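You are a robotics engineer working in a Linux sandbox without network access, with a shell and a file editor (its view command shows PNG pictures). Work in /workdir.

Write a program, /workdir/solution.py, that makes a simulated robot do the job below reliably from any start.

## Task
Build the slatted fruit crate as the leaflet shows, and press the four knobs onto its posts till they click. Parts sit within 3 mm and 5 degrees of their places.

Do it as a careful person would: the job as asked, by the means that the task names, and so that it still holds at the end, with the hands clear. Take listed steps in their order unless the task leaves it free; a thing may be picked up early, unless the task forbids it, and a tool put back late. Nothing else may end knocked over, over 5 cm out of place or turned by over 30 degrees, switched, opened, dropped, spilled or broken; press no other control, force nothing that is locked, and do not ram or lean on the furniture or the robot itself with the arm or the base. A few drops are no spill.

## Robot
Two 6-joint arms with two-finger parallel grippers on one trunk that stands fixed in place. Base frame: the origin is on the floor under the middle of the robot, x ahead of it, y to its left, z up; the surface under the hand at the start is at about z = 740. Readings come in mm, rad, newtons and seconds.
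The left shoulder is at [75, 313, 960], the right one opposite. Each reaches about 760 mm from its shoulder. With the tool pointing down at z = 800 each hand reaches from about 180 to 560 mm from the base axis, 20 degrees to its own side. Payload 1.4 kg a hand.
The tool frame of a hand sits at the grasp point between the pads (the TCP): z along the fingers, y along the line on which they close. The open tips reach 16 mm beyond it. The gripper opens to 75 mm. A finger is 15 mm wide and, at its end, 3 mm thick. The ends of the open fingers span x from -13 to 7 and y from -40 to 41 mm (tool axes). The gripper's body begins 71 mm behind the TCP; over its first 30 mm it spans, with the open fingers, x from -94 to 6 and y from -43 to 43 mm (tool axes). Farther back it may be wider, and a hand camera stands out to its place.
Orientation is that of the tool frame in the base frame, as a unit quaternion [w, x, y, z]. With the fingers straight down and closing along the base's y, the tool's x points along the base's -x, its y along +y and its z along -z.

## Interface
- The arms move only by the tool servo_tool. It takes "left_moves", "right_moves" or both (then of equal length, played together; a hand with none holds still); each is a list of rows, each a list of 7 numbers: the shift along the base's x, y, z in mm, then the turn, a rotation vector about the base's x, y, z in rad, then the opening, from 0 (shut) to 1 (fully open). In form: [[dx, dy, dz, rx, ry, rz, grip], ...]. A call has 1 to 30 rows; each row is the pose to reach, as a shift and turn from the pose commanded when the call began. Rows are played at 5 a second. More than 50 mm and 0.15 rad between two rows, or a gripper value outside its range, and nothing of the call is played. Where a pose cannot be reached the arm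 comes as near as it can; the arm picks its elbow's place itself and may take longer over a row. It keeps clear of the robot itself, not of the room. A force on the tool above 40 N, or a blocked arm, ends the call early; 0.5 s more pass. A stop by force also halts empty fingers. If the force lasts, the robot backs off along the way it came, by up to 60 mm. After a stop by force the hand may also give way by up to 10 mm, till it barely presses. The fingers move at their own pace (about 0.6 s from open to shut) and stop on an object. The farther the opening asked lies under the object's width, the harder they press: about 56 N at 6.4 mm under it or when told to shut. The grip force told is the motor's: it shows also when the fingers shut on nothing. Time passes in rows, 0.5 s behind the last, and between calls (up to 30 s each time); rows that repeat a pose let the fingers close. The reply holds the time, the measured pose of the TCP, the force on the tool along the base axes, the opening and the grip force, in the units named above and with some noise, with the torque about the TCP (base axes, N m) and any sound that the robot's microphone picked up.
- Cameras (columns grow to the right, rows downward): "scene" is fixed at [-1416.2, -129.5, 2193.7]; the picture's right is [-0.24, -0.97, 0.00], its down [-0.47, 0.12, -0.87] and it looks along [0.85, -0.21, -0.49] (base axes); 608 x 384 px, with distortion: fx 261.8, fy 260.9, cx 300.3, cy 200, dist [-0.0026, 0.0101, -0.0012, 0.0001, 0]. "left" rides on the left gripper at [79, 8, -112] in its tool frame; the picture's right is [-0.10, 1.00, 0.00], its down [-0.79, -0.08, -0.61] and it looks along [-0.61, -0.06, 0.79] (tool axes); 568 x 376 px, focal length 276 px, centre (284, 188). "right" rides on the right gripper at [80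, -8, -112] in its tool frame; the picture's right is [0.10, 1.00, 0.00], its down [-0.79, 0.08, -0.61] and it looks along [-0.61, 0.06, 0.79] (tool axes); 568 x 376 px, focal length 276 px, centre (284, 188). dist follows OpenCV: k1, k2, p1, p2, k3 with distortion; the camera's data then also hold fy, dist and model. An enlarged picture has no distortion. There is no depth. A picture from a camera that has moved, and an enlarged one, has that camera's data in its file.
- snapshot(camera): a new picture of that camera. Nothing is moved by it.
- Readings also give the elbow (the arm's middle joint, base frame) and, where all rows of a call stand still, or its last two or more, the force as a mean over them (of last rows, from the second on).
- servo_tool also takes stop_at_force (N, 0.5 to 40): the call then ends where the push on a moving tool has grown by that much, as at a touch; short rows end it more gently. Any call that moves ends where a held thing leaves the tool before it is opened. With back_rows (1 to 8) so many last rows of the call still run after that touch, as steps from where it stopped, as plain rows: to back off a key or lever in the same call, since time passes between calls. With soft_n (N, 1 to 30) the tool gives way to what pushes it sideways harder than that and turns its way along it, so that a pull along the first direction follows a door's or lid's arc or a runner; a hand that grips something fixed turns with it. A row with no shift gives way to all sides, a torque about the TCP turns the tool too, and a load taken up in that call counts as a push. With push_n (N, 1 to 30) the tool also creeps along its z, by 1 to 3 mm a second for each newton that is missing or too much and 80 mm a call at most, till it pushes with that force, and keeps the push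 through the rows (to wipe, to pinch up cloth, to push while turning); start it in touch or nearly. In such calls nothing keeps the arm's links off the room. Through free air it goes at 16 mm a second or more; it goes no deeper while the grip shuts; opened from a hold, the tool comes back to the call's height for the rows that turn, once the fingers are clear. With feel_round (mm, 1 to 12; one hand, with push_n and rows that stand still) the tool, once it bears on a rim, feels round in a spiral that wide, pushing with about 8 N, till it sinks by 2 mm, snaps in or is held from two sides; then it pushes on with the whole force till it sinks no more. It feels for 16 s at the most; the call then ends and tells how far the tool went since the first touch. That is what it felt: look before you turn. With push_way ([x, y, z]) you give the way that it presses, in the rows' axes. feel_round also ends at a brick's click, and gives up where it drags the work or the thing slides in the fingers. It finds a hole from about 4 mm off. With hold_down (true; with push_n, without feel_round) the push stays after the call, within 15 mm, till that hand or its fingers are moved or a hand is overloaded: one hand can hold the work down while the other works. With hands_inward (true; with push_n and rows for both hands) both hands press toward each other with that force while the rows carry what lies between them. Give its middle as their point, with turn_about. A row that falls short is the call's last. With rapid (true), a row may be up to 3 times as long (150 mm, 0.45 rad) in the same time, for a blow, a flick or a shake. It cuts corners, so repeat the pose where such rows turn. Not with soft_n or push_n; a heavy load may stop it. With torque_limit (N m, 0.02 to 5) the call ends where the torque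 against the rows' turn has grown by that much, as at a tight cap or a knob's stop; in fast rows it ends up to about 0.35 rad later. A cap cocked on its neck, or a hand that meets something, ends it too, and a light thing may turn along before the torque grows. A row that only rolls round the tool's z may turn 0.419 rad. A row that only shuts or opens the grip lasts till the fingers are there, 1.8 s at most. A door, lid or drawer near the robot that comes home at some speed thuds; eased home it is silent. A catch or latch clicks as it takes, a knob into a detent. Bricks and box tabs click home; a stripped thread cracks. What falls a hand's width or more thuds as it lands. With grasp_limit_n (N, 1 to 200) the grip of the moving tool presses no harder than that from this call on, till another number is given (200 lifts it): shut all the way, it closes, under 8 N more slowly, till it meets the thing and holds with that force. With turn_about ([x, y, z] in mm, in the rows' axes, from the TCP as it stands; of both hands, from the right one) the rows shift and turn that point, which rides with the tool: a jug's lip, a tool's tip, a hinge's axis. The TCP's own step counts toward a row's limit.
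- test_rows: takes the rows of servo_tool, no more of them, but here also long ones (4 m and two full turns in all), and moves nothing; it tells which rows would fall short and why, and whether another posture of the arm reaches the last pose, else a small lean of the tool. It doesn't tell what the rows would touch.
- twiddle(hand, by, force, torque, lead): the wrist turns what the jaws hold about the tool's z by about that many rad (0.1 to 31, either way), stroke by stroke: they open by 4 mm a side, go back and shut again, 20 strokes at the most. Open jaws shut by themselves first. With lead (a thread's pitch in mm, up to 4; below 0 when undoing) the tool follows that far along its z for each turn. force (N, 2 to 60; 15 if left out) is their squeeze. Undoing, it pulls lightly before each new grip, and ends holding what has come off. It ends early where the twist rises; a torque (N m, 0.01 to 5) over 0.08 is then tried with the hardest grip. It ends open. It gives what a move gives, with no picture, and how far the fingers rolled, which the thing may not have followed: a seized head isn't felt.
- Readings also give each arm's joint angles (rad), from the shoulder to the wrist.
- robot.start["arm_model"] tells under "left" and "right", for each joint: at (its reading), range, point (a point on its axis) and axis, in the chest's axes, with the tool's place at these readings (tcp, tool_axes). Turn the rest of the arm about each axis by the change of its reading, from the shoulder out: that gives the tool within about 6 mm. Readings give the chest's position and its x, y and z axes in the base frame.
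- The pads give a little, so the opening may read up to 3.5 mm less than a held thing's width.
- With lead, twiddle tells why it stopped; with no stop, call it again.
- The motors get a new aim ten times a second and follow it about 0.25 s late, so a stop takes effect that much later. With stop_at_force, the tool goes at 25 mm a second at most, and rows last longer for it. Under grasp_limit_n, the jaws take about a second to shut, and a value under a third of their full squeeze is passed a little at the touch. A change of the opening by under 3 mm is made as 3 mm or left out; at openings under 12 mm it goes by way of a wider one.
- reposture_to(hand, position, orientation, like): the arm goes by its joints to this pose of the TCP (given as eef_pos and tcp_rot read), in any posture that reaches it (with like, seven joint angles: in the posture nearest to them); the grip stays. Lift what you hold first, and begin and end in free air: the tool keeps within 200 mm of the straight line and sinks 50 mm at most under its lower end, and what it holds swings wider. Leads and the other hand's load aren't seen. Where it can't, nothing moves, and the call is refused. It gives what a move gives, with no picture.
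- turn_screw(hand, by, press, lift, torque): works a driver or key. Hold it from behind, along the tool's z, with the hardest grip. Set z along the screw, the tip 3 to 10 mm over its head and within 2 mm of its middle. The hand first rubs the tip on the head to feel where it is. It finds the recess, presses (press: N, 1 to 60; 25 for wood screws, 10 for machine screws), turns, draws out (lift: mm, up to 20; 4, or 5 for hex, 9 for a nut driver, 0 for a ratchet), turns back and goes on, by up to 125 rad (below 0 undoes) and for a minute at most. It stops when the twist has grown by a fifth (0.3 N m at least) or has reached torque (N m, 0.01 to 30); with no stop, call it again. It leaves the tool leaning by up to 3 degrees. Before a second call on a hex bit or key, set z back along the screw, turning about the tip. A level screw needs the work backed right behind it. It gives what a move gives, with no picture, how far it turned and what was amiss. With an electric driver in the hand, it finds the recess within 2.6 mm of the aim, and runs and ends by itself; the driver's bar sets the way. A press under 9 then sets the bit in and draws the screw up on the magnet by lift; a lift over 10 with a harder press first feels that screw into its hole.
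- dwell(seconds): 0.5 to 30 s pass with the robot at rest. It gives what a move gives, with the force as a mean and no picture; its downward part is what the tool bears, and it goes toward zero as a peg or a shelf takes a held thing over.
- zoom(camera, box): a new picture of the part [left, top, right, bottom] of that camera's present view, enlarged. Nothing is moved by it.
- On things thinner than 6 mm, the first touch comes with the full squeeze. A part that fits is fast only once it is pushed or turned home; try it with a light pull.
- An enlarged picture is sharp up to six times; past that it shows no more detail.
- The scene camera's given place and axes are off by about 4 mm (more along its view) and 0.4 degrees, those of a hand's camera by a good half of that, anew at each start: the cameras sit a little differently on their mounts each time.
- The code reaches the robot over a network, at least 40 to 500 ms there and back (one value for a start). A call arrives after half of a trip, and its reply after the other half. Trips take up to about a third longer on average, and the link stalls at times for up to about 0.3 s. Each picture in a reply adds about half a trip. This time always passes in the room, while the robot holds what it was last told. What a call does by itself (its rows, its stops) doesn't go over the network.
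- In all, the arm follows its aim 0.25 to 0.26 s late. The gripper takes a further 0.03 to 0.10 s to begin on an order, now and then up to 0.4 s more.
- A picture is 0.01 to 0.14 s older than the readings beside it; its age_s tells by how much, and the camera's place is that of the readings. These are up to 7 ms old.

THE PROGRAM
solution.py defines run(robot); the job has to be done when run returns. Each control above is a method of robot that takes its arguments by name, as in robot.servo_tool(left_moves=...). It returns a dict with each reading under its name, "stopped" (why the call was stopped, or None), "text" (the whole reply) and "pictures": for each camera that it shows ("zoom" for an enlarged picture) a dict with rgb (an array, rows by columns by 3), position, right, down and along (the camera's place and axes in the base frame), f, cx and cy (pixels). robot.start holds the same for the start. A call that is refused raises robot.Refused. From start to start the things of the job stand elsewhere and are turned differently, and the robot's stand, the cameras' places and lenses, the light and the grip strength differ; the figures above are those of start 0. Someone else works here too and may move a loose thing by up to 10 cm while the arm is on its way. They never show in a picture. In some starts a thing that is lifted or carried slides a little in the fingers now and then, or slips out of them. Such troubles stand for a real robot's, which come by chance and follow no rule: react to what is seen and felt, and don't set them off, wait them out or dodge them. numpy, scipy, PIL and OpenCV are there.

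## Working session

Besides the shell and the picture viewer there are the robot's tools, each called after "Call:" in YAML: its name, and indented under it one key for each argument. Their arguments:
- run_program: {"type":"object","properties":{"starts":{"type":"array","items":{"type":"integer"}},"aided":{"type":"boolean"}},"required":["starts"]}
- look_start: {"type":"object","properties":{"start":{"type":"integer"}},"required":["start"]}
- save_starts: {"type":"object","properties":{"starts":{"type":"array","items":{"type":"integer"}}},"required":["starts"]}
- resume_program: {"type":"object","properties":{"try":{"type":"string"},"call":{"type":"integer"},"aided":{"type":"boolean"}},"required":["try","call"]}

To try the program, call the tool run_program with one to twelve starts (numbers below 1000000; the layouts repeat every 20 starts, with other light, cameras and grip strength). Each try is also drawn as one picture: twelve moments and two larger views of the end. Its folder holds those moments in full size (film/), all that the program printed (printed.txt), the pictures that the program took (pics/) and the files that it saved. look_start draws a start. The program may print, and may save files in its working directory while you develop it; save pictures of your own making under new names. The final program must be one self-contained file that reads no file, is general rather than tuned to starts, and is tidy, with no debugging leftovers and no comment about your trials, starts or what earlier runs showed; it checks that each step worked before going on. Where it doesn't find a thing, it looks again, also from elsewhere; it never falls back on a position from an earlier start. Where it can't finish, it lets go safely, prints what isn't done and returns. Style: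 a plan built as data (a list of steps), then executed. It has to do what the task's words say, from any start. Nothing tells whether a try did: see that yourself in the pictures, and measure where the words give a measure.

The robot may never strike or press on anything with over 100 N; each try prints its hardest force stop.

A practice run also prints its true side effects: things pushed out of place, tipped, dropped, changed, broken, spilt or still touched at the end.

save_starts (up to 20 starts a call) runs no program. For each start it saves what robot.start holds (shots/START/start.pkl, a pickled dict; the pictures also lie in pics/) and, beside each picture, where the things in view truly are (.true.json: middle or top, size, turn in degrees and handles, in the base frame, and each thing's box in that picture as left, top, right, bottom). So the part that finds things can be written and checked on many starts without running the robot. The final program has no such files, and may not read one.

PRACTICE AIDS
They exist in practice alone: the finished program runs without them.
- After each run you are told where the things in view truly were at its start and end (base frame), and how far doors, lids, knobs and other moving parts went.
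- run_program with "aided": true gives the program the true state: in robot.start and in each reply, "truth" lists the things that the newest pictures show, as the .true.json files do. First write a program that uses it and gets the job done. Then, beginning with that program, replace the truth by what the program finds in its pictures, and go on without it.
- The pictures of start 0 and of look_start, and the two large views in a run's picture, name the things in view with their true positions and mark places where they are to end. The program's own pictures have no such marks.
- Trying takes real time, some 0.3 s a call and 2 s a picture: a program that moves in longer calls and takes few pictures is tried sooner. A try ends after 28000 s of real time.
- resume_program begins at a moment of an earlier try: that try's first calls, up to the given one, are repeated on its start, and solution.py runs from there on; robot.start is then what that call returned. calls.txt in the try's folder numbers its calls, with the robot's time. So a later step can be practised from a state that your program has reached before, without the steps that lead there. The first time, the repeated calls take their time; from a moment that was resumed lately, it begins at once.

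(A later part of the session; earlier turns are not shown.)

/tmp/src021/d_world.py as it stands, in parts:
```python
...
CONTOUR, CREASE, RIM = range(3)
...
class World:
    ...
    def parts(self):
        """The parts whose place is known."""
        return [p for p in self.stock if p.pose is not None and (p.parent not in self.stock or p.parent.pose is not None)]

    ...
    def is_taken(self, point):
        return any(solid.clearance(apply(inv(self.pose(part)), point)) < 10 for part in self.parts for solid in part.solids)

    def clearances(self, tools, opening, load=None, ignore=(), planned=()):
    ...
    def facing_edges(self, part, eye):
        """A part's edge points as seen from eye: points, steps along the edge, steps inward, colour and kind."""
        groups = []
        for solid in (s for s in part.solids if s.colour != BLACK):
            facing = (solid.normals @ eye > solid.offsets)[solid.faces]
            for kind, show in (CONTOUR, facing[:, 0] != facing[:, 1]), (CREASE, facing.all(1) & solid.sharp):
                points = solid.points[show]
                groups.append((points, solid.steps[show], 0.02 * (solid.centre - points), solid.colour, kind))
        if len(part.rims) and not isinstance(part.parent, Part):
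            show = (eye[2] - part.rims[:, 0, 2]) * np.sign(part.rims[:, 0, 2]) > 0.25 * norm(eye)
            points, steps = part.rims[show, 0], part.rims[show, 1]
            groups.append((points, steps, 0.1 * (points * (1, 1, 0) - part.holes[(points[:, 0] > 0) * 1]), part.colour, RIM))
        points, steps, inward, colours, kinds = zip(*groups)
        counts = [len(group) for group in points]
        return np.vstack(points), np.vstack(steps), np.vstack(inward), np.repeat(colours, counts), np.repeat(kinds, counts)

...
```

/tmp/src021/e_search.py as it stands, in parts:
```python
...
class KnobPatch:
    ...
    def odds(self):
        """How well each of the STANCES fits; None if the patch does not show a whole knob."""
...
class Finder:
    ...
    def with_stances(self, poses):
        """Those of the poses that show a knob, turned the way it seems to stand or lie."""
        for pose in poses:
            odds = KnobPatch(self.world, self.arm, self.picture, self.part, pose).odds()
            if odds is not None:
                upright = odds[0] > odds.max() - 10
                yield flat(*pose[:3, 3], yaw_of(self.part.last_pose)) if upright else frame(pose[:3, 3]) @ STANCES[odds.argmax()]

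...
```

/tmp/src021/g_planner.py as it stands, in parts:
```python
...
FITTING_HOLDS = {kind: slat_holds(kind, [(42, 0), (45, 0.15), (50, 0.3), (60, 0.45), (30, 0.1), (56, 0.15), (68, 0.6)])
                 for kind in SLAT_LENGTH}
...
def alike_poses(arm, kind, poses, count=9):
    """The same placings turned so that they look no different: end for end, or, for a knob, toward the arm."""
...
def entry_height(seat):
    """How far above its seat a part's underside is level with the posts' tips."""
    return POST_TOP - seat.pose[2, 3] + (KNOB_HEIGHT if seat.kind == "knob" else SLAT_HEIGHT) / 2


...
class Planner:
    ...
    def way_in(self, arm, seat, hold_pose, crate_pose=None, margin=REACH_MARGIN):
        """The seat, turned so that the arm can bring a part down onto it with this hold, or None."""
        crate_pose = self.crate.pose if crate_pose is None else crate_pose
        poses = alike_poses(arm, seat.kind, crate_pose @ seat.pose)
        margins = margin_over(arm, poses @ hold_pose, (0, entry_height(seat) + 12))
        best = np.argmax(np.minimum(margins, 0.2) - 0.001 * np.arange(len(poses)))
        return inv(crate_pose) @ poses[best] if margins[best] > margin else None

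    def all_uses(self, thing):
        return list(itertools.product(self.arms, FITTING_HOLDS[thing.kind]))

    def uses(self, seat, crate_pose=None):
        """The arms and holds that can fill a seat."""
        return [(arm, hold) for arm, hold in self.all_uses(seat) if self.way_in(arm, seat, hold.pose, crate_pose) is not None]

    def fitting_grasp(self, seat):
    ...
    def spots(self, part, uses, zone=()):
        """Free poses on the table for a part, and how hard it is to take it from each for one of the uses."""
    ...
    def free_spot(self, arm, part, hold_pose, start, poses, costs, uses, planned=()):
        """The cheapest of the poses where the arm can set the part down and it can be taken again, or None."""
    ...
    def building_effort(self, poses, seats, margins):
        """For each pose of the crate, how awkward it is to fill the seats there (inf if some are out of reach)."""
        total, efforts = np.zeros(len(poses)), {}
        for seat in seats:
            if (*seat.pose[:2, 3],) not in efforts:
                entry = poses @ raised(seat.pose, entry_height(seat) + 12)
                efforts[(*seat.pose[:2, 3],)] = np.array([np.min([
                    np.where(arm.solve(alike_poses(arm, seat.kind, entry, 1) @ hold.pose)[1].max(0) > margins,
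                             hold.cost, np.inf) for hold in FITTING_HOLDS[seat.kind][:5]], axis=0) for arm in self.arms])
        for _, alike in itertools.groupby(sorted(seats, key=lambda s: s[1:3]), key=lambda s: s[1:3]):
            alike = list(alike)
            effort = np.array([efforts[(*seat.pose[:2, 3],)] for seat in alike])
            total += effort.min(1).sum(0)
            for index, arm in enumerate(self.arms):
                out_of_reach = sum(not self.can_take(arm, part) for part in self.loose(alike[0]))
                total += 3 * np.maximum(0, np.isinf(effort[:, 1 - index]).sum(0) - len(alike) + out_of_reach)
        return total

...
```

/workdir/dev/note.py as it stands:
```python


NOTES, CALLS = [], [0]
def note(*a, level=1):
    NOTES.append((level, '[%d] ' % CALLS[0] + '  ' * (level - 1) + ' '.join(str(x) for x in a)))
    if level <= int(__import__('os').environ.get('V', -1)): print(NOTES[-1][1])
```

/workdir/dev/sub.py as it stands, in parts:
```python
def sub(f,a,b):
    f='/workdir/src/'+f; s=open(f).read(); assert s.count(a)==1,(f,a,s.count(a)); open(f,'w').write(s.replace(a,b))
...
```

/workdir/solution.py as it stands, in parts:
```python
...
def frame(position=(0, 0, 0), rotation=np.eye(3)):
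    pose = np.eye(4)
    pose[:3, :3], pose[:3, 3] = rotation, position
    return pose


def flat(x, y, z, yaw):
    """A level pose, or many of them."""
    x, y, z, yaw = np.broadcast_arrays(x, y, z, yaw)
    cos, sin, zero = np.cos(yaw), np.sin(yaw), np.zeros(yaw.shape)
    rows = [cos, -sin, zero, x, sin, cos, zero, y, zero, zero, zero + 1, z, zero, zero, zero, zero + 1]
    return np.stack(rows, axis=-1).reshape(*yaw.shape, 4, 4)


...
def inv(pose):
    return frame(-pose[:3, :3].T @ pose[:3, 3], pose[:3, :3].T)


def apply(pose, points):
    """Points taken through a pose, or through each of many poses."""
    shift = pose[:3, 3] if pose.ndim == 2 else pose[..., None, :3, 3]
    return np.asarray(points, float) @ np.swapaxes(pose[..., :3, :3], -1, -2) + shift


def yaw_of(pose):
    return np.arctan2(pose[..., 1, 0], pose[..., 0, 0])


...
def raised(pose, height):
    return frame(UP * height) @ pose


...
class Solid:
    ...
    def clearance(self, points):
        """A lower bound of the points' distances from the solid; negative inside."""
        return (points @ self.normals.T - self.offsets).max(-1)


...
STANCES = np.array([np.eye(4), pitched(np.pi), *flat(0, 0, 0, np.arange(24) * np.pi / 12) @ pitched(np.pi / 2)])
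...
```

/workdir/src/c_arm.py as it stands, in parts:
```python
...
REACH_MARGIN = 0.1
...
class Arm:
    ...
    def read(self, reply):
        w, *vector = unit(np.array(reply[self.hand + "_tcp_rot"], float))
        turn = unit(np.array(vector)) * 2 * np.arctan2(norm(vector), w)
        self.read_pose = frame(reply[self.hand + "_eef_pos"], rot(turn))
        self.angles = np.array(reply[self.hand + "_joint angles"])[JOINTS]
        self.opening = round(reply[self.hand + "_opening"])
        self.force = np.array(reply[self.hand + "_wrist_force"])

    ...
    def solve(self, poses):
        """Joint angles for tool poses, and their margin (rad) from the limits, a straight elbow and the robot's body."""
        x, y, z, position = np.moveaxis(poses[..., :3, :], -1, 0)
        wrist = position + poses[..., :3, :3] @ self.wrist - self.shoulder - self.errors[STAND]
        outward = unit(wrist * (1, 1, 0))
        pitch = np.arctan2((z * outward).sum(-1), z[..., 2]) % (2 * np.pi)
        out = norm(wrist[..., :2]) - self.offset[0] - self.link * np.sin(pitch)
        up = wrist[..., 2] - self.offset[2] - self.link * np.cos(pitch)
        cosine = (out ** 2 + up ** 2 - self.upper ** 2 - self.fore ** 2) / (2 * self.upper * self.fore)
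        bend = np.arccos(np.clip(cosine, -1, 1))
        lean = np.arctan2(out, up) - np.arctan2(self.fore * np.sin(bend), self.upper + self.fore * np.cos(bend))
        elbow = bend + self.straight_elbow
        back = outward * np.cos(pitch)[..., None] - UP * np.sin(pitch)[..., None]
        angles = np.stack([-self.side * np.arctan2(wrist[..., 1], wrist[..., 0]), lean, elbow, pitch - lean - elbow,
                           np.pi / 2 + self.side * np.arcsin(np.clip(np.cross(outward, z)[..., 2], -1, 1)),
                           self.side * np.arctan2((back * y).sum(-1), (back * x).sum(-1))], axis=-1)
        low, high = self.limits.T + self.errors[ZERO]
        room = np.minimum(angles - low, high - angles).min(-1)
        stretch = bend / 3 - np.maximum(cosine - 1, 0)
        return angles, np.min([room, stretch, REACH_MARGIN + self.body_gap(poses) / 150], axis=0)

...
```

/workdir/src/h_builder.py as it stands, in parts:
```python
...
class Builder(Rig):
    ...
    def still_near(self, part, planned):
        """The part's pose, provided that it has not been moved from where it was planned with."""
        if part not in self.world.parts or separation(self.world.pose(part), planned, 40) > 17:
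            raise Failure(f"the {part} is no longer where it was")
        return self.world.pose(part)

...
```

```bash
cd /workdir; sed -n 1,300p src/h_builder.py
```

```text
# ---------------------------------------------------------------- the job

# Where the left arm's tool goes to look over the table (x, y, z, heading, tilt); the right arm mirrors it.
VIEWS = [(330, 150, 950, -0.5, 0.05), (300, 330, 960, 0.0, 0.0), (330, 480, 950, 0.4, 0.05), (220, 220, 950, -0.3, -0.1),
         (460, 170, 940, 1.2, 0.1), (460, 500, 940, -1.2, 0.1), (420, 160, 940, -1.2, 0.15), (430, 330, 950, 0.1, 0.2),
         (400, 440, 940, 1.3, 0.1), (260, 420, 950, 1.0, 0.0), (400, 60, 950, -0.2, 0.3), (280, 60, 940, -1.4, 0.0)]
ATTEMPTS = 8
KNOB_PUSH, SLAT_PUSH = 34.0, 20.0  # newtons at the most


def view_pose(arm, view):
    x, y, z, heading, tilt = view
    return frame((x, arm.side * y, z), tool_down(arm.side * heading, tilt))


def aims(seat):
    """A seat, then places a little beside it. A part hides the post next to the hand, so it may catch there."""
    if seat.kind == "knob":
        shifts = [flat(1.5 * x, 1.5 * y, 0, 0) for x, y in ((0, 0), (1, 1), (-1, -1), (1, -1), (-1, 1))]
    else:
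        outward = np.sign(seat.pose[:3, 3] @ seat.pose[:3, 1])
        shifts = [flat(0, 0.7 * aside, 0, -aside / 380) for aside in outward * np.array([0, 2.5, -2.5, 3.5])]
    return [seat._replace(pose=seat.pose @ shift) for shift in shifts]


class Builder(Rig):
    """Carries out the steps of the plan."""

    def __init__(self, robot, plan):
        self.crate = Part("crate", WOOD)
        self.seats = [seat for step in plan for seat in step.seats]
        parts = [Part(seat.kind, seat.colour) for seat in self.seats]
        super().__init__(robot, [self.crate] + sorted(parts, key=lambda p: (-p.size[0], -p.colour)))
        self.planner = self.crate_planned = None

    def unfilled(self, seats):
        filled = [part.seat.name for part in self.world.stock if part.seat]
        return [seat for seat in seats if seat.name not in filled]

    def is_loaded(self):
        return any(arm.load for arm in self.arms)

    # -- looking around

    def calibrate(self, step):
        """Finds how the cameras sit, from pictures that show the fingertips against changing backgrounds."""
        for arm in self.arms:
            pictures = []
            for view in VIEWS[3::-1]:
                self.travel(arm, view_pose(arm, view))
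                pictures.append(self.snapshot(arm))
            if not self.world.fit_fingertips(arm, pictures):
                raise Failure(f"the {arm.hand} camera does not show the fingertips")
            note("mount", arm.errors[MOUNT][:3], self.world.tipdev)  # DEV

    def survey(self, step):
        """Finds the parts and the table's edges."""
        shots = []
        for arm, view in itertools.product(self.arms[::-1], VIEWS[:6]):
            self.travel(arm, view_pose(arm, view))
            picture = self.look(arm)
            shots.append((arm, arm.angles, picture, self.world.blind(arm, picture)[0]))
        self.find_missing()
        views = [(picture, arm.correction(angles) @ picture.read_pose @ inv(arm.mount) @ arm.camera_in_tool(), blind)
                 for arm, angles, picture, blind in shots]
        self.planner = Planner(self.world, Table(self.world, views))

    def close_views(self, point, distances=(150, 210, 270), tilts=(0, 0.35, -0.3, 0.6)):
        """Arms and tool poses from which the camera of an empty hand looks at a point from nearby, from several sides."""
        floor = TABLE_Z + (POST_TOP + 45) * (self.crate.pose is None)
        arms = [] if self.is_loaded() else sorted(self.arms, key=lambda arm: norm(arm.shoulder - point))
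        for arm, turn in itertools.product(arms, (0, 1.2, -1.2)):
            x, y, _ = point - arm.shoulder
            for distance, tilt in itertools.product(distances, tilts):
                tool = frame(point, tool_down(np.arctan2(y, x) + turn, tilt)) @ frame((0, 0, -distance))
                if (tool[2, 3] > floor and arm.solve(tool)[1] > REACH_MARGIN
                        and self.world.clearances([tool], FULL_OPENING)[0] > 25):
                    yield arm, tool
                    break

    def views_for(self, part):
        """Arms and tool poses from which to look for a part: where it last was, at what was glimpsed, and all over."""
        views, visited = [(arm, view_pose(arm, view)) for arm, view in itertools.product(self.arms, VIEWS[::-1])], []
        if part.last_pose is not None:
            point = np.r_[part.last_pose[:2, 3], TABLE_Z]
            views.sort(key=lambda view: norm(apply(view[1], (-90, 0, 200)) - point) + 150 * (view[0] not in self.out))
            yield from self.close_views(point)
        for view in views:
            while self.glimpses and part.kind in SLAT_LENGTH:
                point = self.glimpses.pop()
                if all(norm(point - other) > 60 for other in visited) and not self.world.is_taken(point):
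                    visited.append(point)
                    note("glimpse", point.round(0))  # DEV
                    yield from itertools.islice(self.close_views(point), 3)
            yield view

    def in_doubt(self, part):
        """Whether a part is missing, or is a knob of which it is not clear how it stands or lies."""
        if part.pose is None or part.kind != "knob" or part.parent or self.is_loaded():
            return part.pose is None
        return part.odds[unlike_stances(part.pose)].max() > -0.7 * CERTAIN

    def inspect(self, knob):
        """Looks at a knob from several sides until it is clear how it stands or lies, or as clear as can be."""
        for arm, tool in self.close_views(knob.pose[:3, 3], (90, 130, 165), (0.35, 0.15, 0.6, 0)):
            self.travel(arm, tool)
            self.look(arm)
            if knob.pose is None or not self.in_doubt(knob):
                return
        knob.odds = -CERTAIN * unlike_stances(knob.pose)

    def find_missing(self):
        """Looks from one place after another until every part is found. If that fails, all are to be found anew."""
        searches = {part: self.views_for(part) for part in self.world.stock}
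        while doubtful := list(filter(self.in_doubt, self.world.stock)):
            if doubtful[0].pose is not None:
                self.inspect(doubtful[0])
            elif view := next(searches[doubtful[0]], None):
                self.travel(*view)
                self.look(view[0])
            else:
                for part in self.world.on(None):
                    self.world.forget(part)
                raise Failure(f"the {doubtful[0]} is nowhere to be seen")
        self.glimpses.clear()

    def still_near(self, part, planned):
        """The part's pose, provided that it has not been moved from where it was planned with."""
        if part not in self.world.parts or separation(self.world.pose(part), planned, 40) > 17:
            raise Failure(f"the {part} is no longer where it was")
        return self.world.pose(part)

    # -- taking and setting down

    def come_down(self, arm, part, hold, opening, rise):
        """Brings the fingers down to a pose relative to a part, under the camera's eye."""
        planned = self.world.pose(part)

        def goal(height):
            return raised(self.still_near(part, planned) @ hold, height)

        self.planner.failed.append((arm, goal(0)))
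        arm.grip = opening / FULL_OPENING
        self.travel(arm, self.within_reach(arm, goal(rise + 45)))
        self.look(arm)
        for _ in range(4):
            self.travel(arm, goal(rise))
            self.look(arm)
            miss = difference(goal(rise), arm.tool())
            if norm(miss[:3]) < 3 and norm(miss[3:]) < 0.03:
                break
        support = self.support.get(part, UNSEEN)
        if support.length > 30 and support.share < 0.35:
            self.world.forget(part)
        if self.world.clearances(line(arm.tool(), goal(0), 8), opening).min() < 1:
            raise Failure(f"something lies too near the {part}")
        if self.straight(arm, goal(0), 7)["stopped"]:
            raise Failure(f"the fingers met something at the {part}")
        self.look(arm)
        miss = difference(goal(0), arm.tool())
        note("at", part, miss[:3].round(1), np.degrees(miss[3:]).round(1), level=2)  # DEV
        if 2.5 < norm(miss[:3]) < 11:
            self.straight(arm, goal(0), 5)
        if separation(goal(0), arm.tool()) > 7:
            raise Failure(f"the arm does not get to the {part}")

    def close_on(self, arm, part, hold, width, rise):
        self.come_down(arm, part, hold, width + 14, rise)
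        self.set_opening(arm, 0)
        if not width - 4 <= arm.opening <= width + 2:
            self.set_opening(arm, width + 14)
            self.world.forget(part)
            raise Failure(f"the fingers did not get the {part}")
        self.planner.failed.pop()

    def take(self, grasp):
        arm, part, pose, hold = grasp
        note("take", arm.hand, part, pose[:3, 3].round(0), "hold", hold.pose[:3, 3].round(0), round(np.arcsin(hold.pose[0, 2]), 2))  # DEV
        part.pose = inv(self.world.parent_pose(part)) @ pose
        self.close_on(arm, part, hold.taking, width_held(part, hold.pose), part.size[2] + 6)
        lift = 32 if part.parent is None else max(10, POST_TOP + 20 - part.pose[2, 3])
        offset = difference(inv(arm.tool()) @ self.world.pose(part), inv(hold.taking)) * (1, 0, 1, 0, 1, 0)
        self.world.put(part, arm, displaced(inv(hold.pose), offset), np.array([1.0, 0.3, 1.0, 0.008, 0.015, 0.008]))
        arm.load = part
        self.straight(arm, raised(arm.tool(), lift), 10)
        self.look(arm)

    def let_go(self, arm, width):
        arm.load = None
        self.set_opening(arm, width + 12)

    def rise(self, arm, height):
        self.follow(arm, self.upward(arm, arm.tool(), height))

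    def set_down(self, arm, spot):
        part = arm.load
        note("set down", part, spot[:3, 3].round(0), np.degrees(yaw_of(spot)).round(0))  # DEV
        hold = inv(part.pose)
        width, release = width_held(part, hold), spot @ release_pose(part, hold)
        self.travel(arm, raised(release, 32) @ inv(part.pose))
        self.look(arm)
        way = [raised(release, height) @ inv(part.pose) for height in (4, 12, 22)]
        if self.world.clearances(way, width + 12, (part, part.pose)).min() < 1:
            raise Failure(f"the place for the {part} is no longer free")
        self.straight(arm, raised(release, 0.5) @ inv(part.pose), 7)
        pose = self.world.pose(part)
        if pose[2, 3] > release[2, 3] + 9:
            self.planner.failed.append((arm, release @ hold))
            raise Failure(f"the {part} does not get down to the table")
        self.let_go(arm, width)
        self.world.put(part, None, flat(*pose[:2, 3], spot[2, 3], yaw_of(pose)), lying(part, spot, 2.0))
        if is_tipped(hold):
            self.world.forget(part)
        if width < part.size[1]:
            self.straight(arm, arm.tool() @ frame((0, 0, -70)), 9)
        self.rise(arm, arm.tool()[2, 3] + 55)
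        self.look(arm)
        self.find_missing()

    def move(self, grasp, spot):
        self.take(grasp)
        self.set_down(grasp.arm, spot)

    def push(self, arm, part, tool, shift):
        """Slides a part along the table with the fingertips."""
        note("push", arm.hand, part, part.pose[:3, 3].round(0), shift[:2, 3].round(0))  # DEV
        self.come_down(arm, part, inv(part.pose) @ tool, PUSH_OPENING, KNOB_HEIGHT + 6)
        ahead = unit(shift[:3, 3])
        self.straight(arm, frame(8 * ahead) @ shift @ arm.tool(), 6)
        self.straight(arm, frame(-6 * ahead) @ arm.tool(), 6)
        self.world.put(part, None, shift @ self.world.pose(part), lying(part, part.pose, 5.0))
        self.rise(arm, TABLE_Z + 110)
        self.look(arm)

    # -- the crate's place

    def arrange(self, step=None):
        """Draws the crate to where the arms reach all its sides, after clearing its way."""
        for _ in range(20):
            self.find_missing()
            goal, shifts = self.planner.crate_place(self.unfilled(self.seats))
            if shifts:
                self.move(*shifts[0])
            elif goal is None:
                return
            else:
                self.pull(*self.planner.drag(goal))
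        raise Failure("the crate could not be brought within reach")

    def pull(self, arm, hold, way):
        crate = self.crate
        note("pull", arm.hand, hold[:3, 3].round(0), "to", way[-1][:2, 3].round(0), np.degrees(yaw_of(way[-1])).round(0))  # DEV
        rise = POST_TOP + 28 - hold[2, 3]
        self.close_on(arm, crate, hold, 2 * POST_RADIUS, rise)
        hold = raised(inv(crate.pose) @ arm.tool(), 1)
        self.follow(arm, [pose @ hold for pose in way[1:]])
        self.let_go(arm, SLAT_WIDTH)
        pose = arm.tool() @ inv(hold)
        self.world.put(crate, None, flat(*pose[:2, 3], TABLE_Z, yaw_of(pose)), resting(4.0, 0.04))
        self.rise(arm, arm.tool()[2, 3] + rise + 15)
        self.look(arm)

    # -- building

    def build(self, step):
        """Fills a step's seats, the one that is hardest to reach first."""
        while seats := self.unfilled(step.seats):
            self.find_missing()
            seat = min(seats, key=lambda s: len(self.planner.uses(s)))
            if not self.planner.uses(seat):
                self.arrange()
            grasp = self.planner.fitting_grasp(seat) or self.bring_to_hand(seat)
            self.crate_planned = self.crate.pose
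            self.take(grasp)
            self.still_near(self.crate, self.crate_planned)
            pose = self.planner.way_in(grasp.arm, seat, inv(grasp.part.pose), margin=REACH_MARGIN / 2)
            if pose is None:
                raise Failure(f"the {grasp.part} cannot be brought to its place as it is held")
            self.fit_on(grasp.arm, seat._replace(pose=pose))

    def bring_to_hand(self, seat):
        """Makes a part that cannot go straight to its seat ready for that, and gives the grasp for it."""
        planner = self.planner
        for _ in range(6):
            parts = planner.loose(seat)
            shifts = itertools.chain((planner.shift(part, planner.uses(seat)) for part in parts),
                                     map(planner.unblocking, parts))
            if shift := next(filter(None, shifts), None):
                self.move(*shift)
            elif nudge := next(filter(None, map(planner.nudge, parts)), None):
                self.push(*nudge)
            else:
                self.arrange()
            self.find_missing()
            if grasp := planner.fitting_grasp(seat):
                return grasp
        raise Failure("no part for this step can be brought within reach")
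```

```bash
cd /workdir; sed -n 301,520p src/h_builder.py; cat src/z_run.py; cat dev/build.py; cat dev/dry.py
```

```text
    def fit_on(self, arm, seat):
        """Puts the load onto its posts and sees that it is home."""
        part, self.clicked = arm.load, False
        self.travel(arm, self.tool_for(arm, seat, 12))
        self.look(arm)
        hold = inv(part.pose)
        try:
            if part.kind == "knob":
                self.press(arm, self.tool_for(arm, self.enter(arm, seat, 9), -KNOB_DEPTH), KNOB_PUSH)
            else:
                self.slide_down(arm, self.enter(arm, seat, 12), 12)
            part.seat = seat if self.clicked or part.kind != "knob" else None
        except Slip as slip:
            print(slip)
        self.let_go(arm, part.size[1])
        self.world.put(part, self.crate, seat.pose, np.array([0.7, 0.7, 3.0, 0.02, 0.02, 0.005]))
        self.rise(arm, TABLE_Z + POST_TOP + 45)
        self.look(arm)
        if not self.seems_seated(arm, part, seat):
            self.push_home(arm, part, seat, hold)
        part.seat, miss = seat, difference(part.pose, seat.pose) * (1, 1, 0, 0, 0, 1)
        self.world.put(part, self.crate, displaced(seat.pose, miss), resting(0.5, 0.004))

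    def tool_for(self, arm, seat, height):
        """The tool's pose that holds the load's underside so far above the posts' tips, over its seat."""
        return self.still_near(self.crate, self.crate_planned) @ raised(seat.pose, entry_height(seat) + height) @ inv(arm.load.pose)

    def hole_offsets(self, arm, seat):
        """Where the lower mouths of the load's holes are, seen from the tips of their posts."""
        part = arm.load
        mouths = (part.holes if part.kind in SLAT_LENGTH else np.zeros((1, 3))) - UP * part.size[2] / 2
        tips = apply(raised(seat.pose, entry_height(seat)), mouths)
        return apply(inv(self.still_near(self.crate, self.crate_planned)) @ self.world.pose(part), mouths) - tips

    def line_up(self, arm, seat):
        """Brings the load's holes just over the posts' tips."""
        gain = np.ones(6)
        for tolerance in np.linspace(1.0, 2.2, 9):
            self.straight(arm, displaced(arm.tool(), gain * difference(self.tool_for(arm, seat, 4), arm.tool())), 4)
            self.look(arm)
            offsets = self.hole_offsets(arm, seat)
            note("line up", offsets.ravel().round(1), level=2)  # DEV
            if norm(offsets[:, :2]).max() < tolerance and np.ptp(offsets[:, 2]) < 4:
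                return
            gain[:] = 0.7
            gain[2] *= not 1 < offsets[:, 2].min() < 8
        raise Failure(f"the {arm.load} could not be lined up with the posts")

    def enter(self, arm, seat, depth):
        """Sets the load on the posts' tips and sees that it has gone over them. Gives the aim at which it did."""
        for aim in aims(seat):
            self.line_up(arm, aim)
            stopped = self.straight(arm, self.tool_for(arm, aim, -depth), 3)["stopped"]
            self.world.loosen(arm.load, in_hand(2.0, 0.06))
            self.world.loosen(self.crate, resting(1.0, 0.005))
            self.look(arm)
            offsets = self.hole_offsets(arm, seat)
            note("entered", offsets.ravel().round(1), arm.force, stopped)  # DEV
            if self.clicked or (not stopped and offsets[:, 2].max() < -depth / 2 and norm(offsets[:, :2]).max() < 5):
                return aim
            self.straight(arm, raised(arm.tool(), depth + 8), 4)
            self.world.loosen(arm.load, in_hand(1.0, 0.03))
            self.look(arm)
        raise Failure(f"the {arm.load} would not go onto the posts")

    def slide_down(self, arm, seat, depth):
        """Takes the slat in the hand down its two posts, from that depth to as low as the gripper has room."""
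        heights = np.arange(-depth, 2 - entry_height(seat), -2.0)
        clear = self.world.clearances([self.tool_for(arm, seat, h) for h in heights], WORK_OPENING - 2) > 2.5
        last = heights[max(0, np.cumprod(clear).sum() - 1)]
        for height in np.linspace(-depth, last, 2 + int(-last // 60))[1:]:
            if self.straight(arm, self.tool_for(arm, seat, height), 6)["stopped"]:
                break
            self.world.loosen(self.crate, resting(1.0, 0.005))
        note("release", round(entry_height(seat) + last), "above the seat", arm.force, level=2)  # DEV

    def press(self, arm, goal, limit):
        """Presses down over goal until a click or that push, keeping the soft arm from straying sideways."""
        goal, start, force, sent = arm.as_read(goal), arm.read_pose, arm.force[2], np.zeros(6)
        for _ in range(30):
            if self.clicked or arm.force[2] - force > limit:
                break
            step = difference(goal, arm.read_pose) * (0.8, 0.8, 0, 0.6, 0.6, 0.6) - (0, 0, 2.5, 0, 0, 0)
            if self.servo(arm, [step / 2, step])["stopped"]:
                return
            sent += step
            note("press", difference(arm.read_pose, goal)[:3].round(1), arm.force, level=2)  # DEV
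        note("pressed", self.clicked, arm.force, (sent - difference(arm.read_pose, start))[:3].round(1))  # DEV
        self.servo(arm, np.linspace(0, 1, 7)[1:, None] * (difference(arm.read_pose, start) - sent))

    def seems_seated(self, arm, part, seat):
        """Whether a part that has been let go of is home. Looks again from higher up when in doubt."""
        for height in (0, 25, 25):
            if height:
                self.travel(arm, self.within_reach(arm, raised(arm.tool(), height)))
                self.look(arm)
            if part not in self.world.parts:
                raise Failure(f"the {part} has not stayed on the crate")
            miss, support = difference(part.pose, seat.pose), self.support.get(part, UNSEEN)
            seen = support.share > 0.55 and support.length > 40 and miss[2] < entry_height(seat) + 8
            note("seated", part, miss[:3].round(1), np.degrees(miss[3:]).round(1), np.round(support, 2))  # DEV
            if self.clicked or (part.seat and seen and norm(miss[:3]) < 4.5 and norm(miss[3:]) < 0.05):
                return True
        if part.seat is None and not (seen and norm(miss[:2]) < 4.5):
            if not seen:
                self.world.forget(part)
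            raise Failure(f"the {part} has missed its posts")
        return False

    def push_home(self, arm, part, seat, hold):
        """Presses on a part with the shut fingertips: a knob must click, a slat must stop them at its height."""
        def goal(height):
            return self.still_near(self.crate, self.crate_planned) @ raised(seat.pose, height) @ hold

        hold = raised(hold, part.size[2] / 2 - lowest(gripper_solids(0), hold))
        self.set_opening(arm, 0)
        self.travel(arm, goal(20 + max(0, part.pose[2, 3] - seat.pose[2, 3])))
        self.look(arm)
        if not self.straight(arm, goal(7), 4)["stopped"]:
            self.press(arm, goal(0), KNOB_PUSH if part.kind == "knob" else SLAT_PUSH)
        self.look(arm)
        height = arm.tool()[2, 3] - goal(0)[2, 3]
        note("pushed home", part, round(height, 1), self.clicked, level=0)  # DEV
        self.rise(arm, TABLE_Z + POST_TOP + 45)
        if part.pose is None:
            self.world.put(part, self.crate, seat.pose, perched(part))
        if not (self.clicked if part.kind == "knob" else abs(height) < 4.5):
            part.seat = None
            self.world.loosen(part, perched(part))
            self.look(arm)
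            raise Failure(f"the {part} has not gone all the way down")

    # -- when something has gone wrong

    def put_away(self, arm):
        """Sets the load down on a free spot from which it is easily taken again."""
        part = arm.load
        uses = self.planner.all_uses(part)
        spot = self.planner.free_spot(arm, part, inv(part.pose), self.world.pose(part), *self.planner.spots(part, uses), uses)
        if spot is None:
            raise Failure(f"there is no room to set the {part} down")
        self.set_down(arm, spot)

    def back_off(self):
        """Opens empty hands and raises the hands clear of the posts."""
        for arm in self.out:
            if not arm.load:
                self.set_opening(arm, max(arm.opening, WORK_OPENING - 2))
            self.rise(arm, TABLE_Z + POST_TOP + 40)

    def start_over(self):
        """Gets back to empty hands, with every part found and each loose one flat on the table if possible."""
        self.back_off()
        if self.planner is not None:
            self.find_missing()
            for arm in (arm for arm in self.arms if arm.load):
                self.put_away(arm)
            for part in (part for part in self.world.on(self.crate) if part.seat is None):
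                grasp = next(self.planner.clear_grasps(self.planner.carrying_options(part)), None)
                if grasp is None:
                    self.world.forget(part)
                    raise Failure(f"the {part} cannot be taken off the posts")
                self.take(grasp)
                self.put_away(grasp.arm)
            for part in sorted(self.planner.loose(), key=lambda p: -p.pose[2, 3]):
                if not lies_flat(part) and (shift := self.planner.shift(part, self.planner.all_uses(part))):
                    self.move(*shift)

    def withdraw(self, step=None):
        for arm in list(self.out):
            self.park(arm)

    def give_up(self):
        """Sets down what the hands hold and takes them away, as far as that can be done safely."""
        actions = [self.back_off] + [functools.partial(self.put_away, arm) for arm in self.arms if arm.load]
        for action in actions + [self.withdraw]:
            try:
                action()
            except Failure as failure:
                print(f"stopping: {failure}")

    def carry_out(self, step):
        """Runs a step, starting it over from what the cameras show whenever it goes wrong."""
        for attempt in range(ATTEMPTS):
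            try:
                if attempt:
                    self.start_over()
                step.action(self, step)
                return True
            except (Failure, np.linalg.LinAlgError) as failure:
                print(f"{step.name}: {failure}")
        return False


Step = namedtuple("Step", "name action seats", defaults=[()])


def layer(number, kind, colour):
    height = RUNNER_HEIGHT + (number + 0.5) * SLAT_HEIGHT
    places = [(i * POST_X, 0, height, np.pi / 2) if kind == "short" else (0, i * POST_Y, height, 0) for i in (1, -1)]
    return [Seat(f"layer {number}, side {side}", kind, colour, flat(*place)) for side, place in enumerate(places)]


KNOB_SEATS = [Seat(f"post {number}", "knob", BROWN, flat(x, y, POST_TOP - KNOB_DEPTH + KNOB_HEIGHT / 2, 0))
              for number, (x, y) in enumerate(POSTS)]
PLAN = [
    Step("calibrate the hand cameras", Builder.calibrate),
    Step("find the parts", Builder.survey),
    Step("bring the floor within reach", Builder.arrange),
    Step("first two short slats", Builder.build, layer(0, "short", WOOD)),
    Step("two long plain slats", Builder.build, layer(1, "long", WOOD)),
    Step("second two short slats", Builder.build, layer(2, "short", WOOD)),
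    Step("two long red slats", Builder.build, layer(3, "long", RED)),
    Step("last two short slats", Builder.build, layer(4, "short", WOOD)),
    Step("two long green slats", Builder.build, layer(5, "long", GREEN)),
    Step("four knobs", Builder.build, KNOB_SEATS),
    Step("take the hands away", Builder.withdraw),
]


def run(robot):
    builder = Builder(robot, PLAN)
    for number, step in enumerate(PLAN):
        if not builder.carry_out(step):
            builder.give_up()
            print("Not done: " + "; ".join(later.name for later in PLAN[number:]))
            return
    print("The crate is built.")
import sys,glob
final='final' in sys.argv
src=''.join(open(f).read() for f in sorted(glob.glob('/workdir/src/[a-z]_*.py')))
if final: src=''.join(l for l in src.splitlines(True) if '# DEV' not in l)
else:
    src=src.replace('print(f"{step.name}: {failure}")','note(f"FAIL {step.name}: {failure}", level=0)')
    src+=open('/workdir/dev/note.py').read()+open('/workdir/dev/recorder.py').read()
    for extra in sys.argv[1:]: src+='\n'+open(extra).read()
compile(src,'solution.py','exec'); open('/workdir/solution.py','w').write(src); print(len(src.splitlines()),'lines','final' if final else 'dev')
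"""kinematic dry run of the planning on the saved layouts; look() is a no-op and the arms are perfect"""
exec(open('/workdir/dev/lib.py').read()); exec(open('/workdir/dev/note.py').read())
from scipy.spatial.transform import Rotation as Rot
EDGE=json.load(open('/workdir/dev/edges.json'))
class Dry(Builder):
    def follow(self,arm,poses,**o):
        q,m=arm.solve(np.array(poses)); self.rows+=len(poses); CALLS[0]+=1
        if m.min()<0.0: note('   UNREACHABLE row',m.min().round(2),poses[m.argmin()][:3,3].round(0),sys._getframe(1).f_code.co_name,level=0)
        arm.read_pose=poses[-1]; arm.angles=q[-1]; arm.opening=arm.opening if arm.grip==0 else round(arm.grip*75); return {'stopped':None,'text':'click'}
    def set_opening(self,arm,o):
        arm.grip=o/75; arm.opening=o if o else self.w
    def close_on(self,arm,part,hold,width,rise): self.w=round(width); super().close_on(arm,part,hold,width,rise)
    def servo(self,arm,steps): self.clicked=True; return {'stopped':None,'text':'snap'}
    def look(self,arm): self.support={p:Support(100,1) for p in self.world.stock}; self.looks+=1
    def move(self,*a): self.moves+=1; super().move(*a); self.snap()
    def pull(self,*a): self.pulls+=1; super().pull(*a); self.snap()
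    def snap(self):
        if len(self.unfilled(self.seats))==16: self.last=draw(self)
    def survey(self,step): pass
def draw(b):
    tb=b.planner.table; im=cv2.cvtColor(tb.top*200+40,cv2.COLOR_GRAY2BGR)
    for p in b.world.on(None): tb.paint(im,[outline(p,p.pose)],{WOOD:(60,140,200),BROWN:(20,50,110),RED:(0,0,255),GREEN:(0,160,0)}[p.colour])
    return im[::-1,::-1][30:-15,20:-15].copy()
def layout(s):
    T=truth_parts(s); rng=np.random.default_rng(s); front,left,right=EDGE[str(s%20)]
    while sum(t[0]=='knob' for t in T)<4:
        q=flat(rng.uniform(front+40,620),rng.uniform(-100,left-60),752,0)
        def gap(t):
            p=Part(*t[:2]); return norm(np.maximum(np.abs(apply(inv(t[2]),q[:3,3]))[:2]-p.size[:2]/2,0))
        if min(map(gap,T))>38 and norm(q[:2,3]-(60,300))<620: T.append(('knob',BROWN,q))
    return T,(front,left,right)
ATTEMPTS=1
def dry(s):
    class RB: start=pickle.load(open(f'/workdir/shots/{s%20}/start.pkl','rb'))
    b=Dry(RB(),PLAN); b.rows=b.looks=b.moves=b.pulls=0; W=b.world; T,(front,left,right)=layout(s); CALLS[0]=0
    for k,c,pose in T:
        p=next(p for p in W.stock if p.pose is None and (p.kind,p.colour)==(k,c)); W.put(p,None,pose,resting(1,.01))
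    if any(p.pose is None for p in W.stock): print(s,'incomplete truth'); return
    tb=Table.__new__(Table); tb.top=np.zeros(Table.SHAPE,np.uint8); tb.paint(tb.top,[np.array(rectangle(front,front+650,right,left,0))],1)
    b.planner=Planner(W,tb); first=b.last=draw(b); t=time.time(); ok=True
    for step in PLAN[2:]:
        if step.name.startswith('first'): m0=b.moves
        if not b.carry_out(step): ok=False; break
    if not ok:
        P=b.planner; seat=b.unfilled(b.seats)[0]; print('  seat',(b.crate.pose@seat.pose)[:3,3],len(P.uses(seat)))
        for p in P.loose(seat):
            o=[o for a in b.arms for o in P.reachable_grasps(p,p.pose,a,CARRYING_HOLDS[p.kind])]; sp=P.spots(p,P.uses(seat))
            print('  ',p,p.pose[:3,3],np.degrees(yaw_of(p.pose)).round(),'reachable',len(o),'clear',len(list(P.clear_grasps(o))),'spots',np.isfinite(sp[1]).sum(), 'best margin',max(margin_over(a,alike_poses(a,p.kind,p.pose)[:,None]@np.array([h.taking for h in CARRYING_HOLDS[p.kind]]),(0,35)).max() for a in b.arms).round(2))
    print(s,'OK' if ok else 'FAILED','moves',b.moves,'pulls',b.pulls,'crate',b.crate.pose[:2,3].round(0),np.degrees(wrap(yaw_of(b.crate.pose),np.pi)).round(0),'looks',b.looks,'calls',CALLS[0],'rows',b.rows,'%.0fs'%(time.time()-t),flush=True)
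    cv2.putText(first,str(s),(5,20),0,.6,(0,255,255)); return np.vstack([first,b.last])
if __name__=='__main__':
    from multiprocessing import Pool
    ims=[i for i in Pool(2).map(dry,[int(a) for a in sys.argv[1:]] or range(20),1) if i is not None]
    tile(ims,'/workdir/dev/t.png',4)
```

```bash
cd /workdir; export OMP_NUM_THREADS=1 OPENBLAS_NUM_THREADS=1; time python3 dev/dry.py 2>&1 | grep -v "^\["; awk 'length>120 && !/# DEV/ {print FILENAME": "FNR": "length}' src/*.py
```

```text
1 OK moves 2 pulls 1 crate [436. -40.] 69.0 looks 144 calls 225 rows 1394 11s
0 OK moves 4 pulls 1 crate [412. 120.] 51.0 looks 156 calls 237 rows 1420 15s
2 OK moves 2 pulls 1 crate [ 424. -100.] 46.0 looks 144 calls 224 rows 1362 13s
3 OK moves 2 pulls 1 crate [ 436. -180.] -10.0 looks 144 calls 220 rows 1372 12s
4 OK moves 2 pulls 1 crate [400.  20.] 88.0 looks 144 calls 226 rows 1429 11s
5 OK moves 5 pulls 1 crate [412.  20.] -87.0 looks 162 calls 255 rows 1599 20s
6 OK moves 2 pulls 1 crate [472.   0.] 59.0 looks 144 calls 225 rows 1368 12s
7 OK moves 2 pulls 1 crate [ 424. -100.] 36.0 looks 144 calls 222 rows 1397 12s
8 OK moves 4 pulls 1 crate [460. 120.] 40.0 looks 156 calls 245 rows 1414 18s
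9 OK moves 4 pulls 1 crate [460. -40.] 61.0 looks 156 calls 237 rows 1488 11s
10 OK moves 3 pulls 1 crate [412.  20.] -85.0 looks 150 calls 236 rows 1561 16s
11 OK moves 4 pulls 1 crate [400.  20.] -89.0 looks 156 calls 246 rows 1605 17s
12 OK moves 2 pulls 1 crate [424.  20.] 82.0 looks 144 calls 227 rows 1393 12s
13 OK moves 2 pulls 1 crate [ 484. -140.] -31.0 looks 144 calls 220 rows 1411 12s
15 OK moves 1 pulls 1 crate [ 376. -180.] 3.0 looks 138 calls 208 rows 1349 14s
14 OK moves 6 pulls 1 crate [472.  20.] 57.0 looks 168 calls 273 rows 1720 28s
16 OK moves 3 pulls 1 crate [424. -80.] 44.0 looks 150 calls 229 rows 1372 13s
17 OK moves 2 pulls 1 crate [484.  60.] 60.0 looks 144 calls 222 rows 1398 10s
18 OK moves 1 pulls 1 crate [ 400. -200.] -1.0 looks 138 calls 209 rows 1340 9s
19 OK moves 2 pulls 1 crate [ 460. -120.] -20.0 looks 144 calls 222 rows 1412 11s
src/c_arm.py: 73: 121
src/d_world.py: 55: 122
src/d_world.py: 129: 124
src/d_world.py: 207: 125
src/d_world.py: 210: 123
src/e_search.py: 220: 129
src/g_planner.py: 197: 126
src/g_planner.py: 306: 121
src/h_builder.py: 6: 121
src/h_builder.py: 71: 122
src/h_builder.py: 326: 132
src/h_builder.py: 439: 126
real	2m25.562s
user	4m38.583s
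sys	0m1.402s
```

```bash
cd /workdir; cat > /tmp/tidy.py <<'EOF'
exec(open('/workdir/dev/sub.py').read())
sub('c_arm.py','''"""Joint angles for tool poses, and their margin (rad) from the limits, a straight elbow and the robot's body."""''',
 '''"""Joint angles for tool poses, and their margin (rad) from the limits, a straight elbow and the body."""''')
sub('d_world.py','''        return [p for p in self.stock if p.pose is not None and (p.parent not in self.stock or p.parent.pose is not None)]''',
'''        placed = [part for part in self.stock if part.pose is not None]
        return [part for part in placed if part.parent in placed or part.parent not in self.stock]''')
sub('d_world.py','''        return any(solid.clearance(apply(inv(self.pose(part)), point)) < 10 for part in self.parts for solid in part.solids)''',
'''        return any(solid.clearance(apply(inv(self.pose(part)), point)) < 10
                   for part in self.parts for solid in part.solids)''')
sub('d_world.py','''            groups.append((points, steps, 0.1 * (points * (1, 1, 0) - part.holes[(points[:, 0] > 0) * 1]), part.colour, RIM))
        points, steps, inward, colours, kinds = zip(*groups)
        counts = [len(group) for group in points]
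        return np.vstack(points), np.vstack(steps), np.vstack(inward), np.repeat(colours, counts), np.repeat(kinds, counts)''',
'''            from_hole = points * (1, 1, 0) - part.holes[(points[:, 0] > 0) * 1]
            groups.append((points, steps, 0.1 * from_hole, part.colour, RIM))
        *vectors, colours, kinds = zip(*groups)
        counts = [len(points) for points in vectors[0]]
        return *map(np.vstack, vectors), np.repeat(colours, counts), np.repeat(kinds, counts)''')
sub('e_search.py','''            if odds is not None:
                upright = odds[0] > odds.max() - 10
                yield flat(*pose[:3, 3], yaw_of(self.part.last_pose)) if upright else frame(pose[:3, 3]) @ STANCES[odds.argmax()]''',
'''            if odds is None:
                continue
            if odds[0] > odds.max() - 10:
                yield flat(*pose[:3, 3], yaw_of(self.part.last_pose))
            else:
                yield frame(pose[:3, 3]) @ STANCES[odds.argmax()]''')
sub('g_planner.py','''        return [(arm, hold) for arm, hold in self.all_uses(seat) if self.way_in(arm, seat, hold.pose, crate_pose) is not None]''',
'''        return [(arm, hold) for arm, hold in self.all_uses(seat)
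                if self.way_in(arm, seat, hold.pose, crate_pose) is not None]''')
sub('g_planner.py','''        total, efforts = np.zeros(len(poses)), {}
        for seat in seats:
            if (*seat.pose[:2, 3],) not in efforts:
                entry = poses @ raised(seat.pose, entry_height(seat) + 12)
                efforts[(*seat.pose[:2, 3],)] = np.array([np.min([
                    np.where(arm.solve(alike_poses(arm, seat.kind, entry, 1) @ hold.pose)[1].max(0) > margins,
                             hold.cost, np.inf) for hold in FITTING_HOLDS[seat.kind][:5]], axis=0) for arm in self.arms])
''','''        def cheapest_hold(arm, seat):
            entry = alike_poses(arm, seat.kind, poses @ raised(seat.pose, entry_height(seat) + 12), 1)
            return np.min([np.where(arm.solve(entry @ hold.pose)[1].max(0) > margins, hold.cost, np.inf)
                           for hold in FITTING_HOLDS[seat.kind][:5]], axis=0)

        sides = {(*seat.pose[:2, 3],): seat for seat in seats}
        efforts = {side: [cheapest_hold(arm, seat) for arm in self.arms] for side, seat in sides.items()}
        total = np.zeros(len(poses))
''')
sub('h_builder.py','''VIEWS = [(330, 150, 950, -0.5, 0.05), (300, 330, 960, 0.0, 0.0), (330, 480, 950, 0.4, 0.05), (220, 220, 950, -0.3, -0.1),
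         (460, 170, 940, 1.2, 0.1), (460, 500, 940, -1.2, 0.1), (420, 160, 940, -1.2, 0.15), (430, 330, 950, 0.1, 0.2),
         (400, 440, 940, 1.3, 0.1), (260, 420, 950, 1.0, 0.0), (400, 60, 950, -0.2, 0.3), (280, 60, 940, -1.4, 0.0)]''',
'''VIEWS = [(330, 150, 950, -0.5, 0.05), (300, 330, 960, 0.0, 0.0), (330, 480, 950, 0.4, 0.05),
         (220, 220, 950, -0.3, -0.1), (460, 170, 940, 1.2, 0.1), (460, 500, 940, -1.2, 0.1),
         (420, 160, 940, -1.2, 0.15), (430, 330, 950, 0.1, 0.2), (400, 440, 940, 1.3, 0.1),
         (260, 420, 950, 1.0, 0.0), (400, 60, 950, -0.2, 0.3), (280, 60, 940, -1.4, 0.0)]''')
sub('h_builder.py','''"""Arms and tool poses from which the camera of an empty hand looks at a point from nearby, from several sides."""''',
'''"""Arms and tool poses from which an empty hand's camera looks at a point from nearby, from several sides."""''')
sub('h_builder.py','''    def tool_for(self, arm, seat, height):
        """The tool's pose that holds the load's underside so far above the posts' tips, over its seat."""
        return self.still_near(self.crate, self.crate_planned) @ raised(seat.pose, entry_height(seat) + height) @ inv(arm.load.pose)
''','''    def crate_pose(self):
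        return self.still_near(self.crate, self.crate_planned)

    def tool_for(self, arm, seat, height):
        """The tool's pose that holds the load's underside so far above the posts' tips, over its seat."""
        return self.crate_pose() @ raised(seat.pose, entry_height(seat) + height) @ inv(arm.load.pose)
''')
sub('h_builder.py','''apply(inv(self.still_near(self.crate, self.crate_planned)) @ self.world.pose(part), mouths)''','''apply(inv(self.crate_pose()) @ self.world.pose(part), mouths)''')
sub('h_builder.py','''            return self.still_near(self.crate, self.crate_planned) @ raised(seat.pose, height) @ hold''','''            return self.crate_pose() @ raised(seat.pose, height) @ hold''')
sub('h_builder.py','''            self.still_near(self.crate, self.crate_planned)
            pose = self.planner.way_in(grasp.arm, seat, inv(grasp.part.pose), margin=REACH_MARGIN / 2)''',
'''            pose = self.planner.way_in(grasp.arm, seat, inv(grasp.part.pose), self.crate_pose(), REACH_MARGIN / 2)''')
sub('h_builder.py','''        part = arm.load
        uses = self.planner.all_uses(part)
        spot = self.planner.free_spot(arm, part, inv(part.pose), self.world.pose(part), *self.planner.spots(part, uses), uses)''',
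'''        part, planner = arm.load, self.planner
        uses = planner.all_uses(part)
        spot = planner.free_spot(arm, part, inv(part.pose), self.world.pose(part), *planner.spots(part, uses), uses)''')
EOF
python3 /tmp/tidy.py; awk 'length>120 && !/# DEV/ {print FILENAME": "FNR": "length}' src/*.py; python3 dev/build.py final; python3 -m pyflakes solution.py 2>&1 | head; python3 - <<'EOF'
import ast,re,collections
s=open('/workdir/solution.py').read()
t=ast.parse(s)
names=set()
for n in ast.walk(t):
    if isinstance(n,(ast.FunctionDef,ast.ClassDef)): names.add(n.name)
    if isinstance(n,ast.Name) and isinstance(n.ctx,ast.Store): names.add(n.id)
    if isinstance(n,ast.Attribute) and isinstance(n.ctx,ast.Store): names.add(n.attr)
loads=collections.Counter()
for n in ast.walk(t):
    if isinstance(n,ast.Name) and isinstance(n.ctx,ast.Load): loads[n.id]+=1
    if isinstance(n,ast.Attribute) and isinstance(n.ctx,ast.Load): loads[n.attr]+=1
print('unused',[n for n in names if not loads[n]])
# unused locals
for f in ast.walk(t):
    if isinstance(f,ast.FunctionDef):
        st={n.id for n in ast.walk(f) if isinstance(n,ast.Name) and isinstance(n.ctx,ast.Store)}|{a.arg for a in f.args.args}
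        ld={n.id for n in ast.walk(f) if isinstance(n,ast.Name) and isinstance(n.ctx,ast.Load)}
        u=st-ld-{'_','self'}
        if u: print(f.name,u)
EOF
```

```text
2336 lines final
python3.13: No module named pyflakes
unused ['__repr__', '_', 'run']
calibrate {'step'}
survey {'step'}
arrange {'step'}
withdraw {'step'}
```

```bash
cd /workdir; cat > /tmp/tidy2.py <<'EOF'
exec(open('/workdir/dev/sub.py').read())
sub('h_builder.py','''            except Failure as failure:
                print(f"stopping: {failure}")''','''            except Exception as failure:
                print(f"stopping: {failure}")''')
sub('h_builder.py','''            except (Failure, np.linalg.LinAlgError) as failure:
''','''            except Exception as failure:
                if not isinstance(failure, Failure): import traceback; note("FAIL crash", traceback.format_exc(), level=0)  # DEV
''')
EOF
python3 /tmp/tidy2.py; export OMP_NUM_THREADS=1 OPENBLAS_NUM_THREADS=1; python3 dev/dry.py 0 5 8 14 2>&1 | grep -v "^\["; python3 dev/build.py; rm -rf /tmp/src022; cp -r src /tmp/src022
```

```text
0 OK moves 4 pulls 1 crate [412. 120.] 51.0 looks 156 calls 237 rows 1420 18s
5 OK moves 5 pulls 1 crate [412.  20.] -87.0 looks 162 calls 255 rows 1599 24s
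8 OK moves 4 pulls 1 crate [460. 120.] 40.0 looks 156 calls 245 rows 1414 22s
14 OK moves 6 pulls 1 crate [472.  20.] 57.0 looks 168 calls 273 rows 1720 33s
2424 lines dev
```

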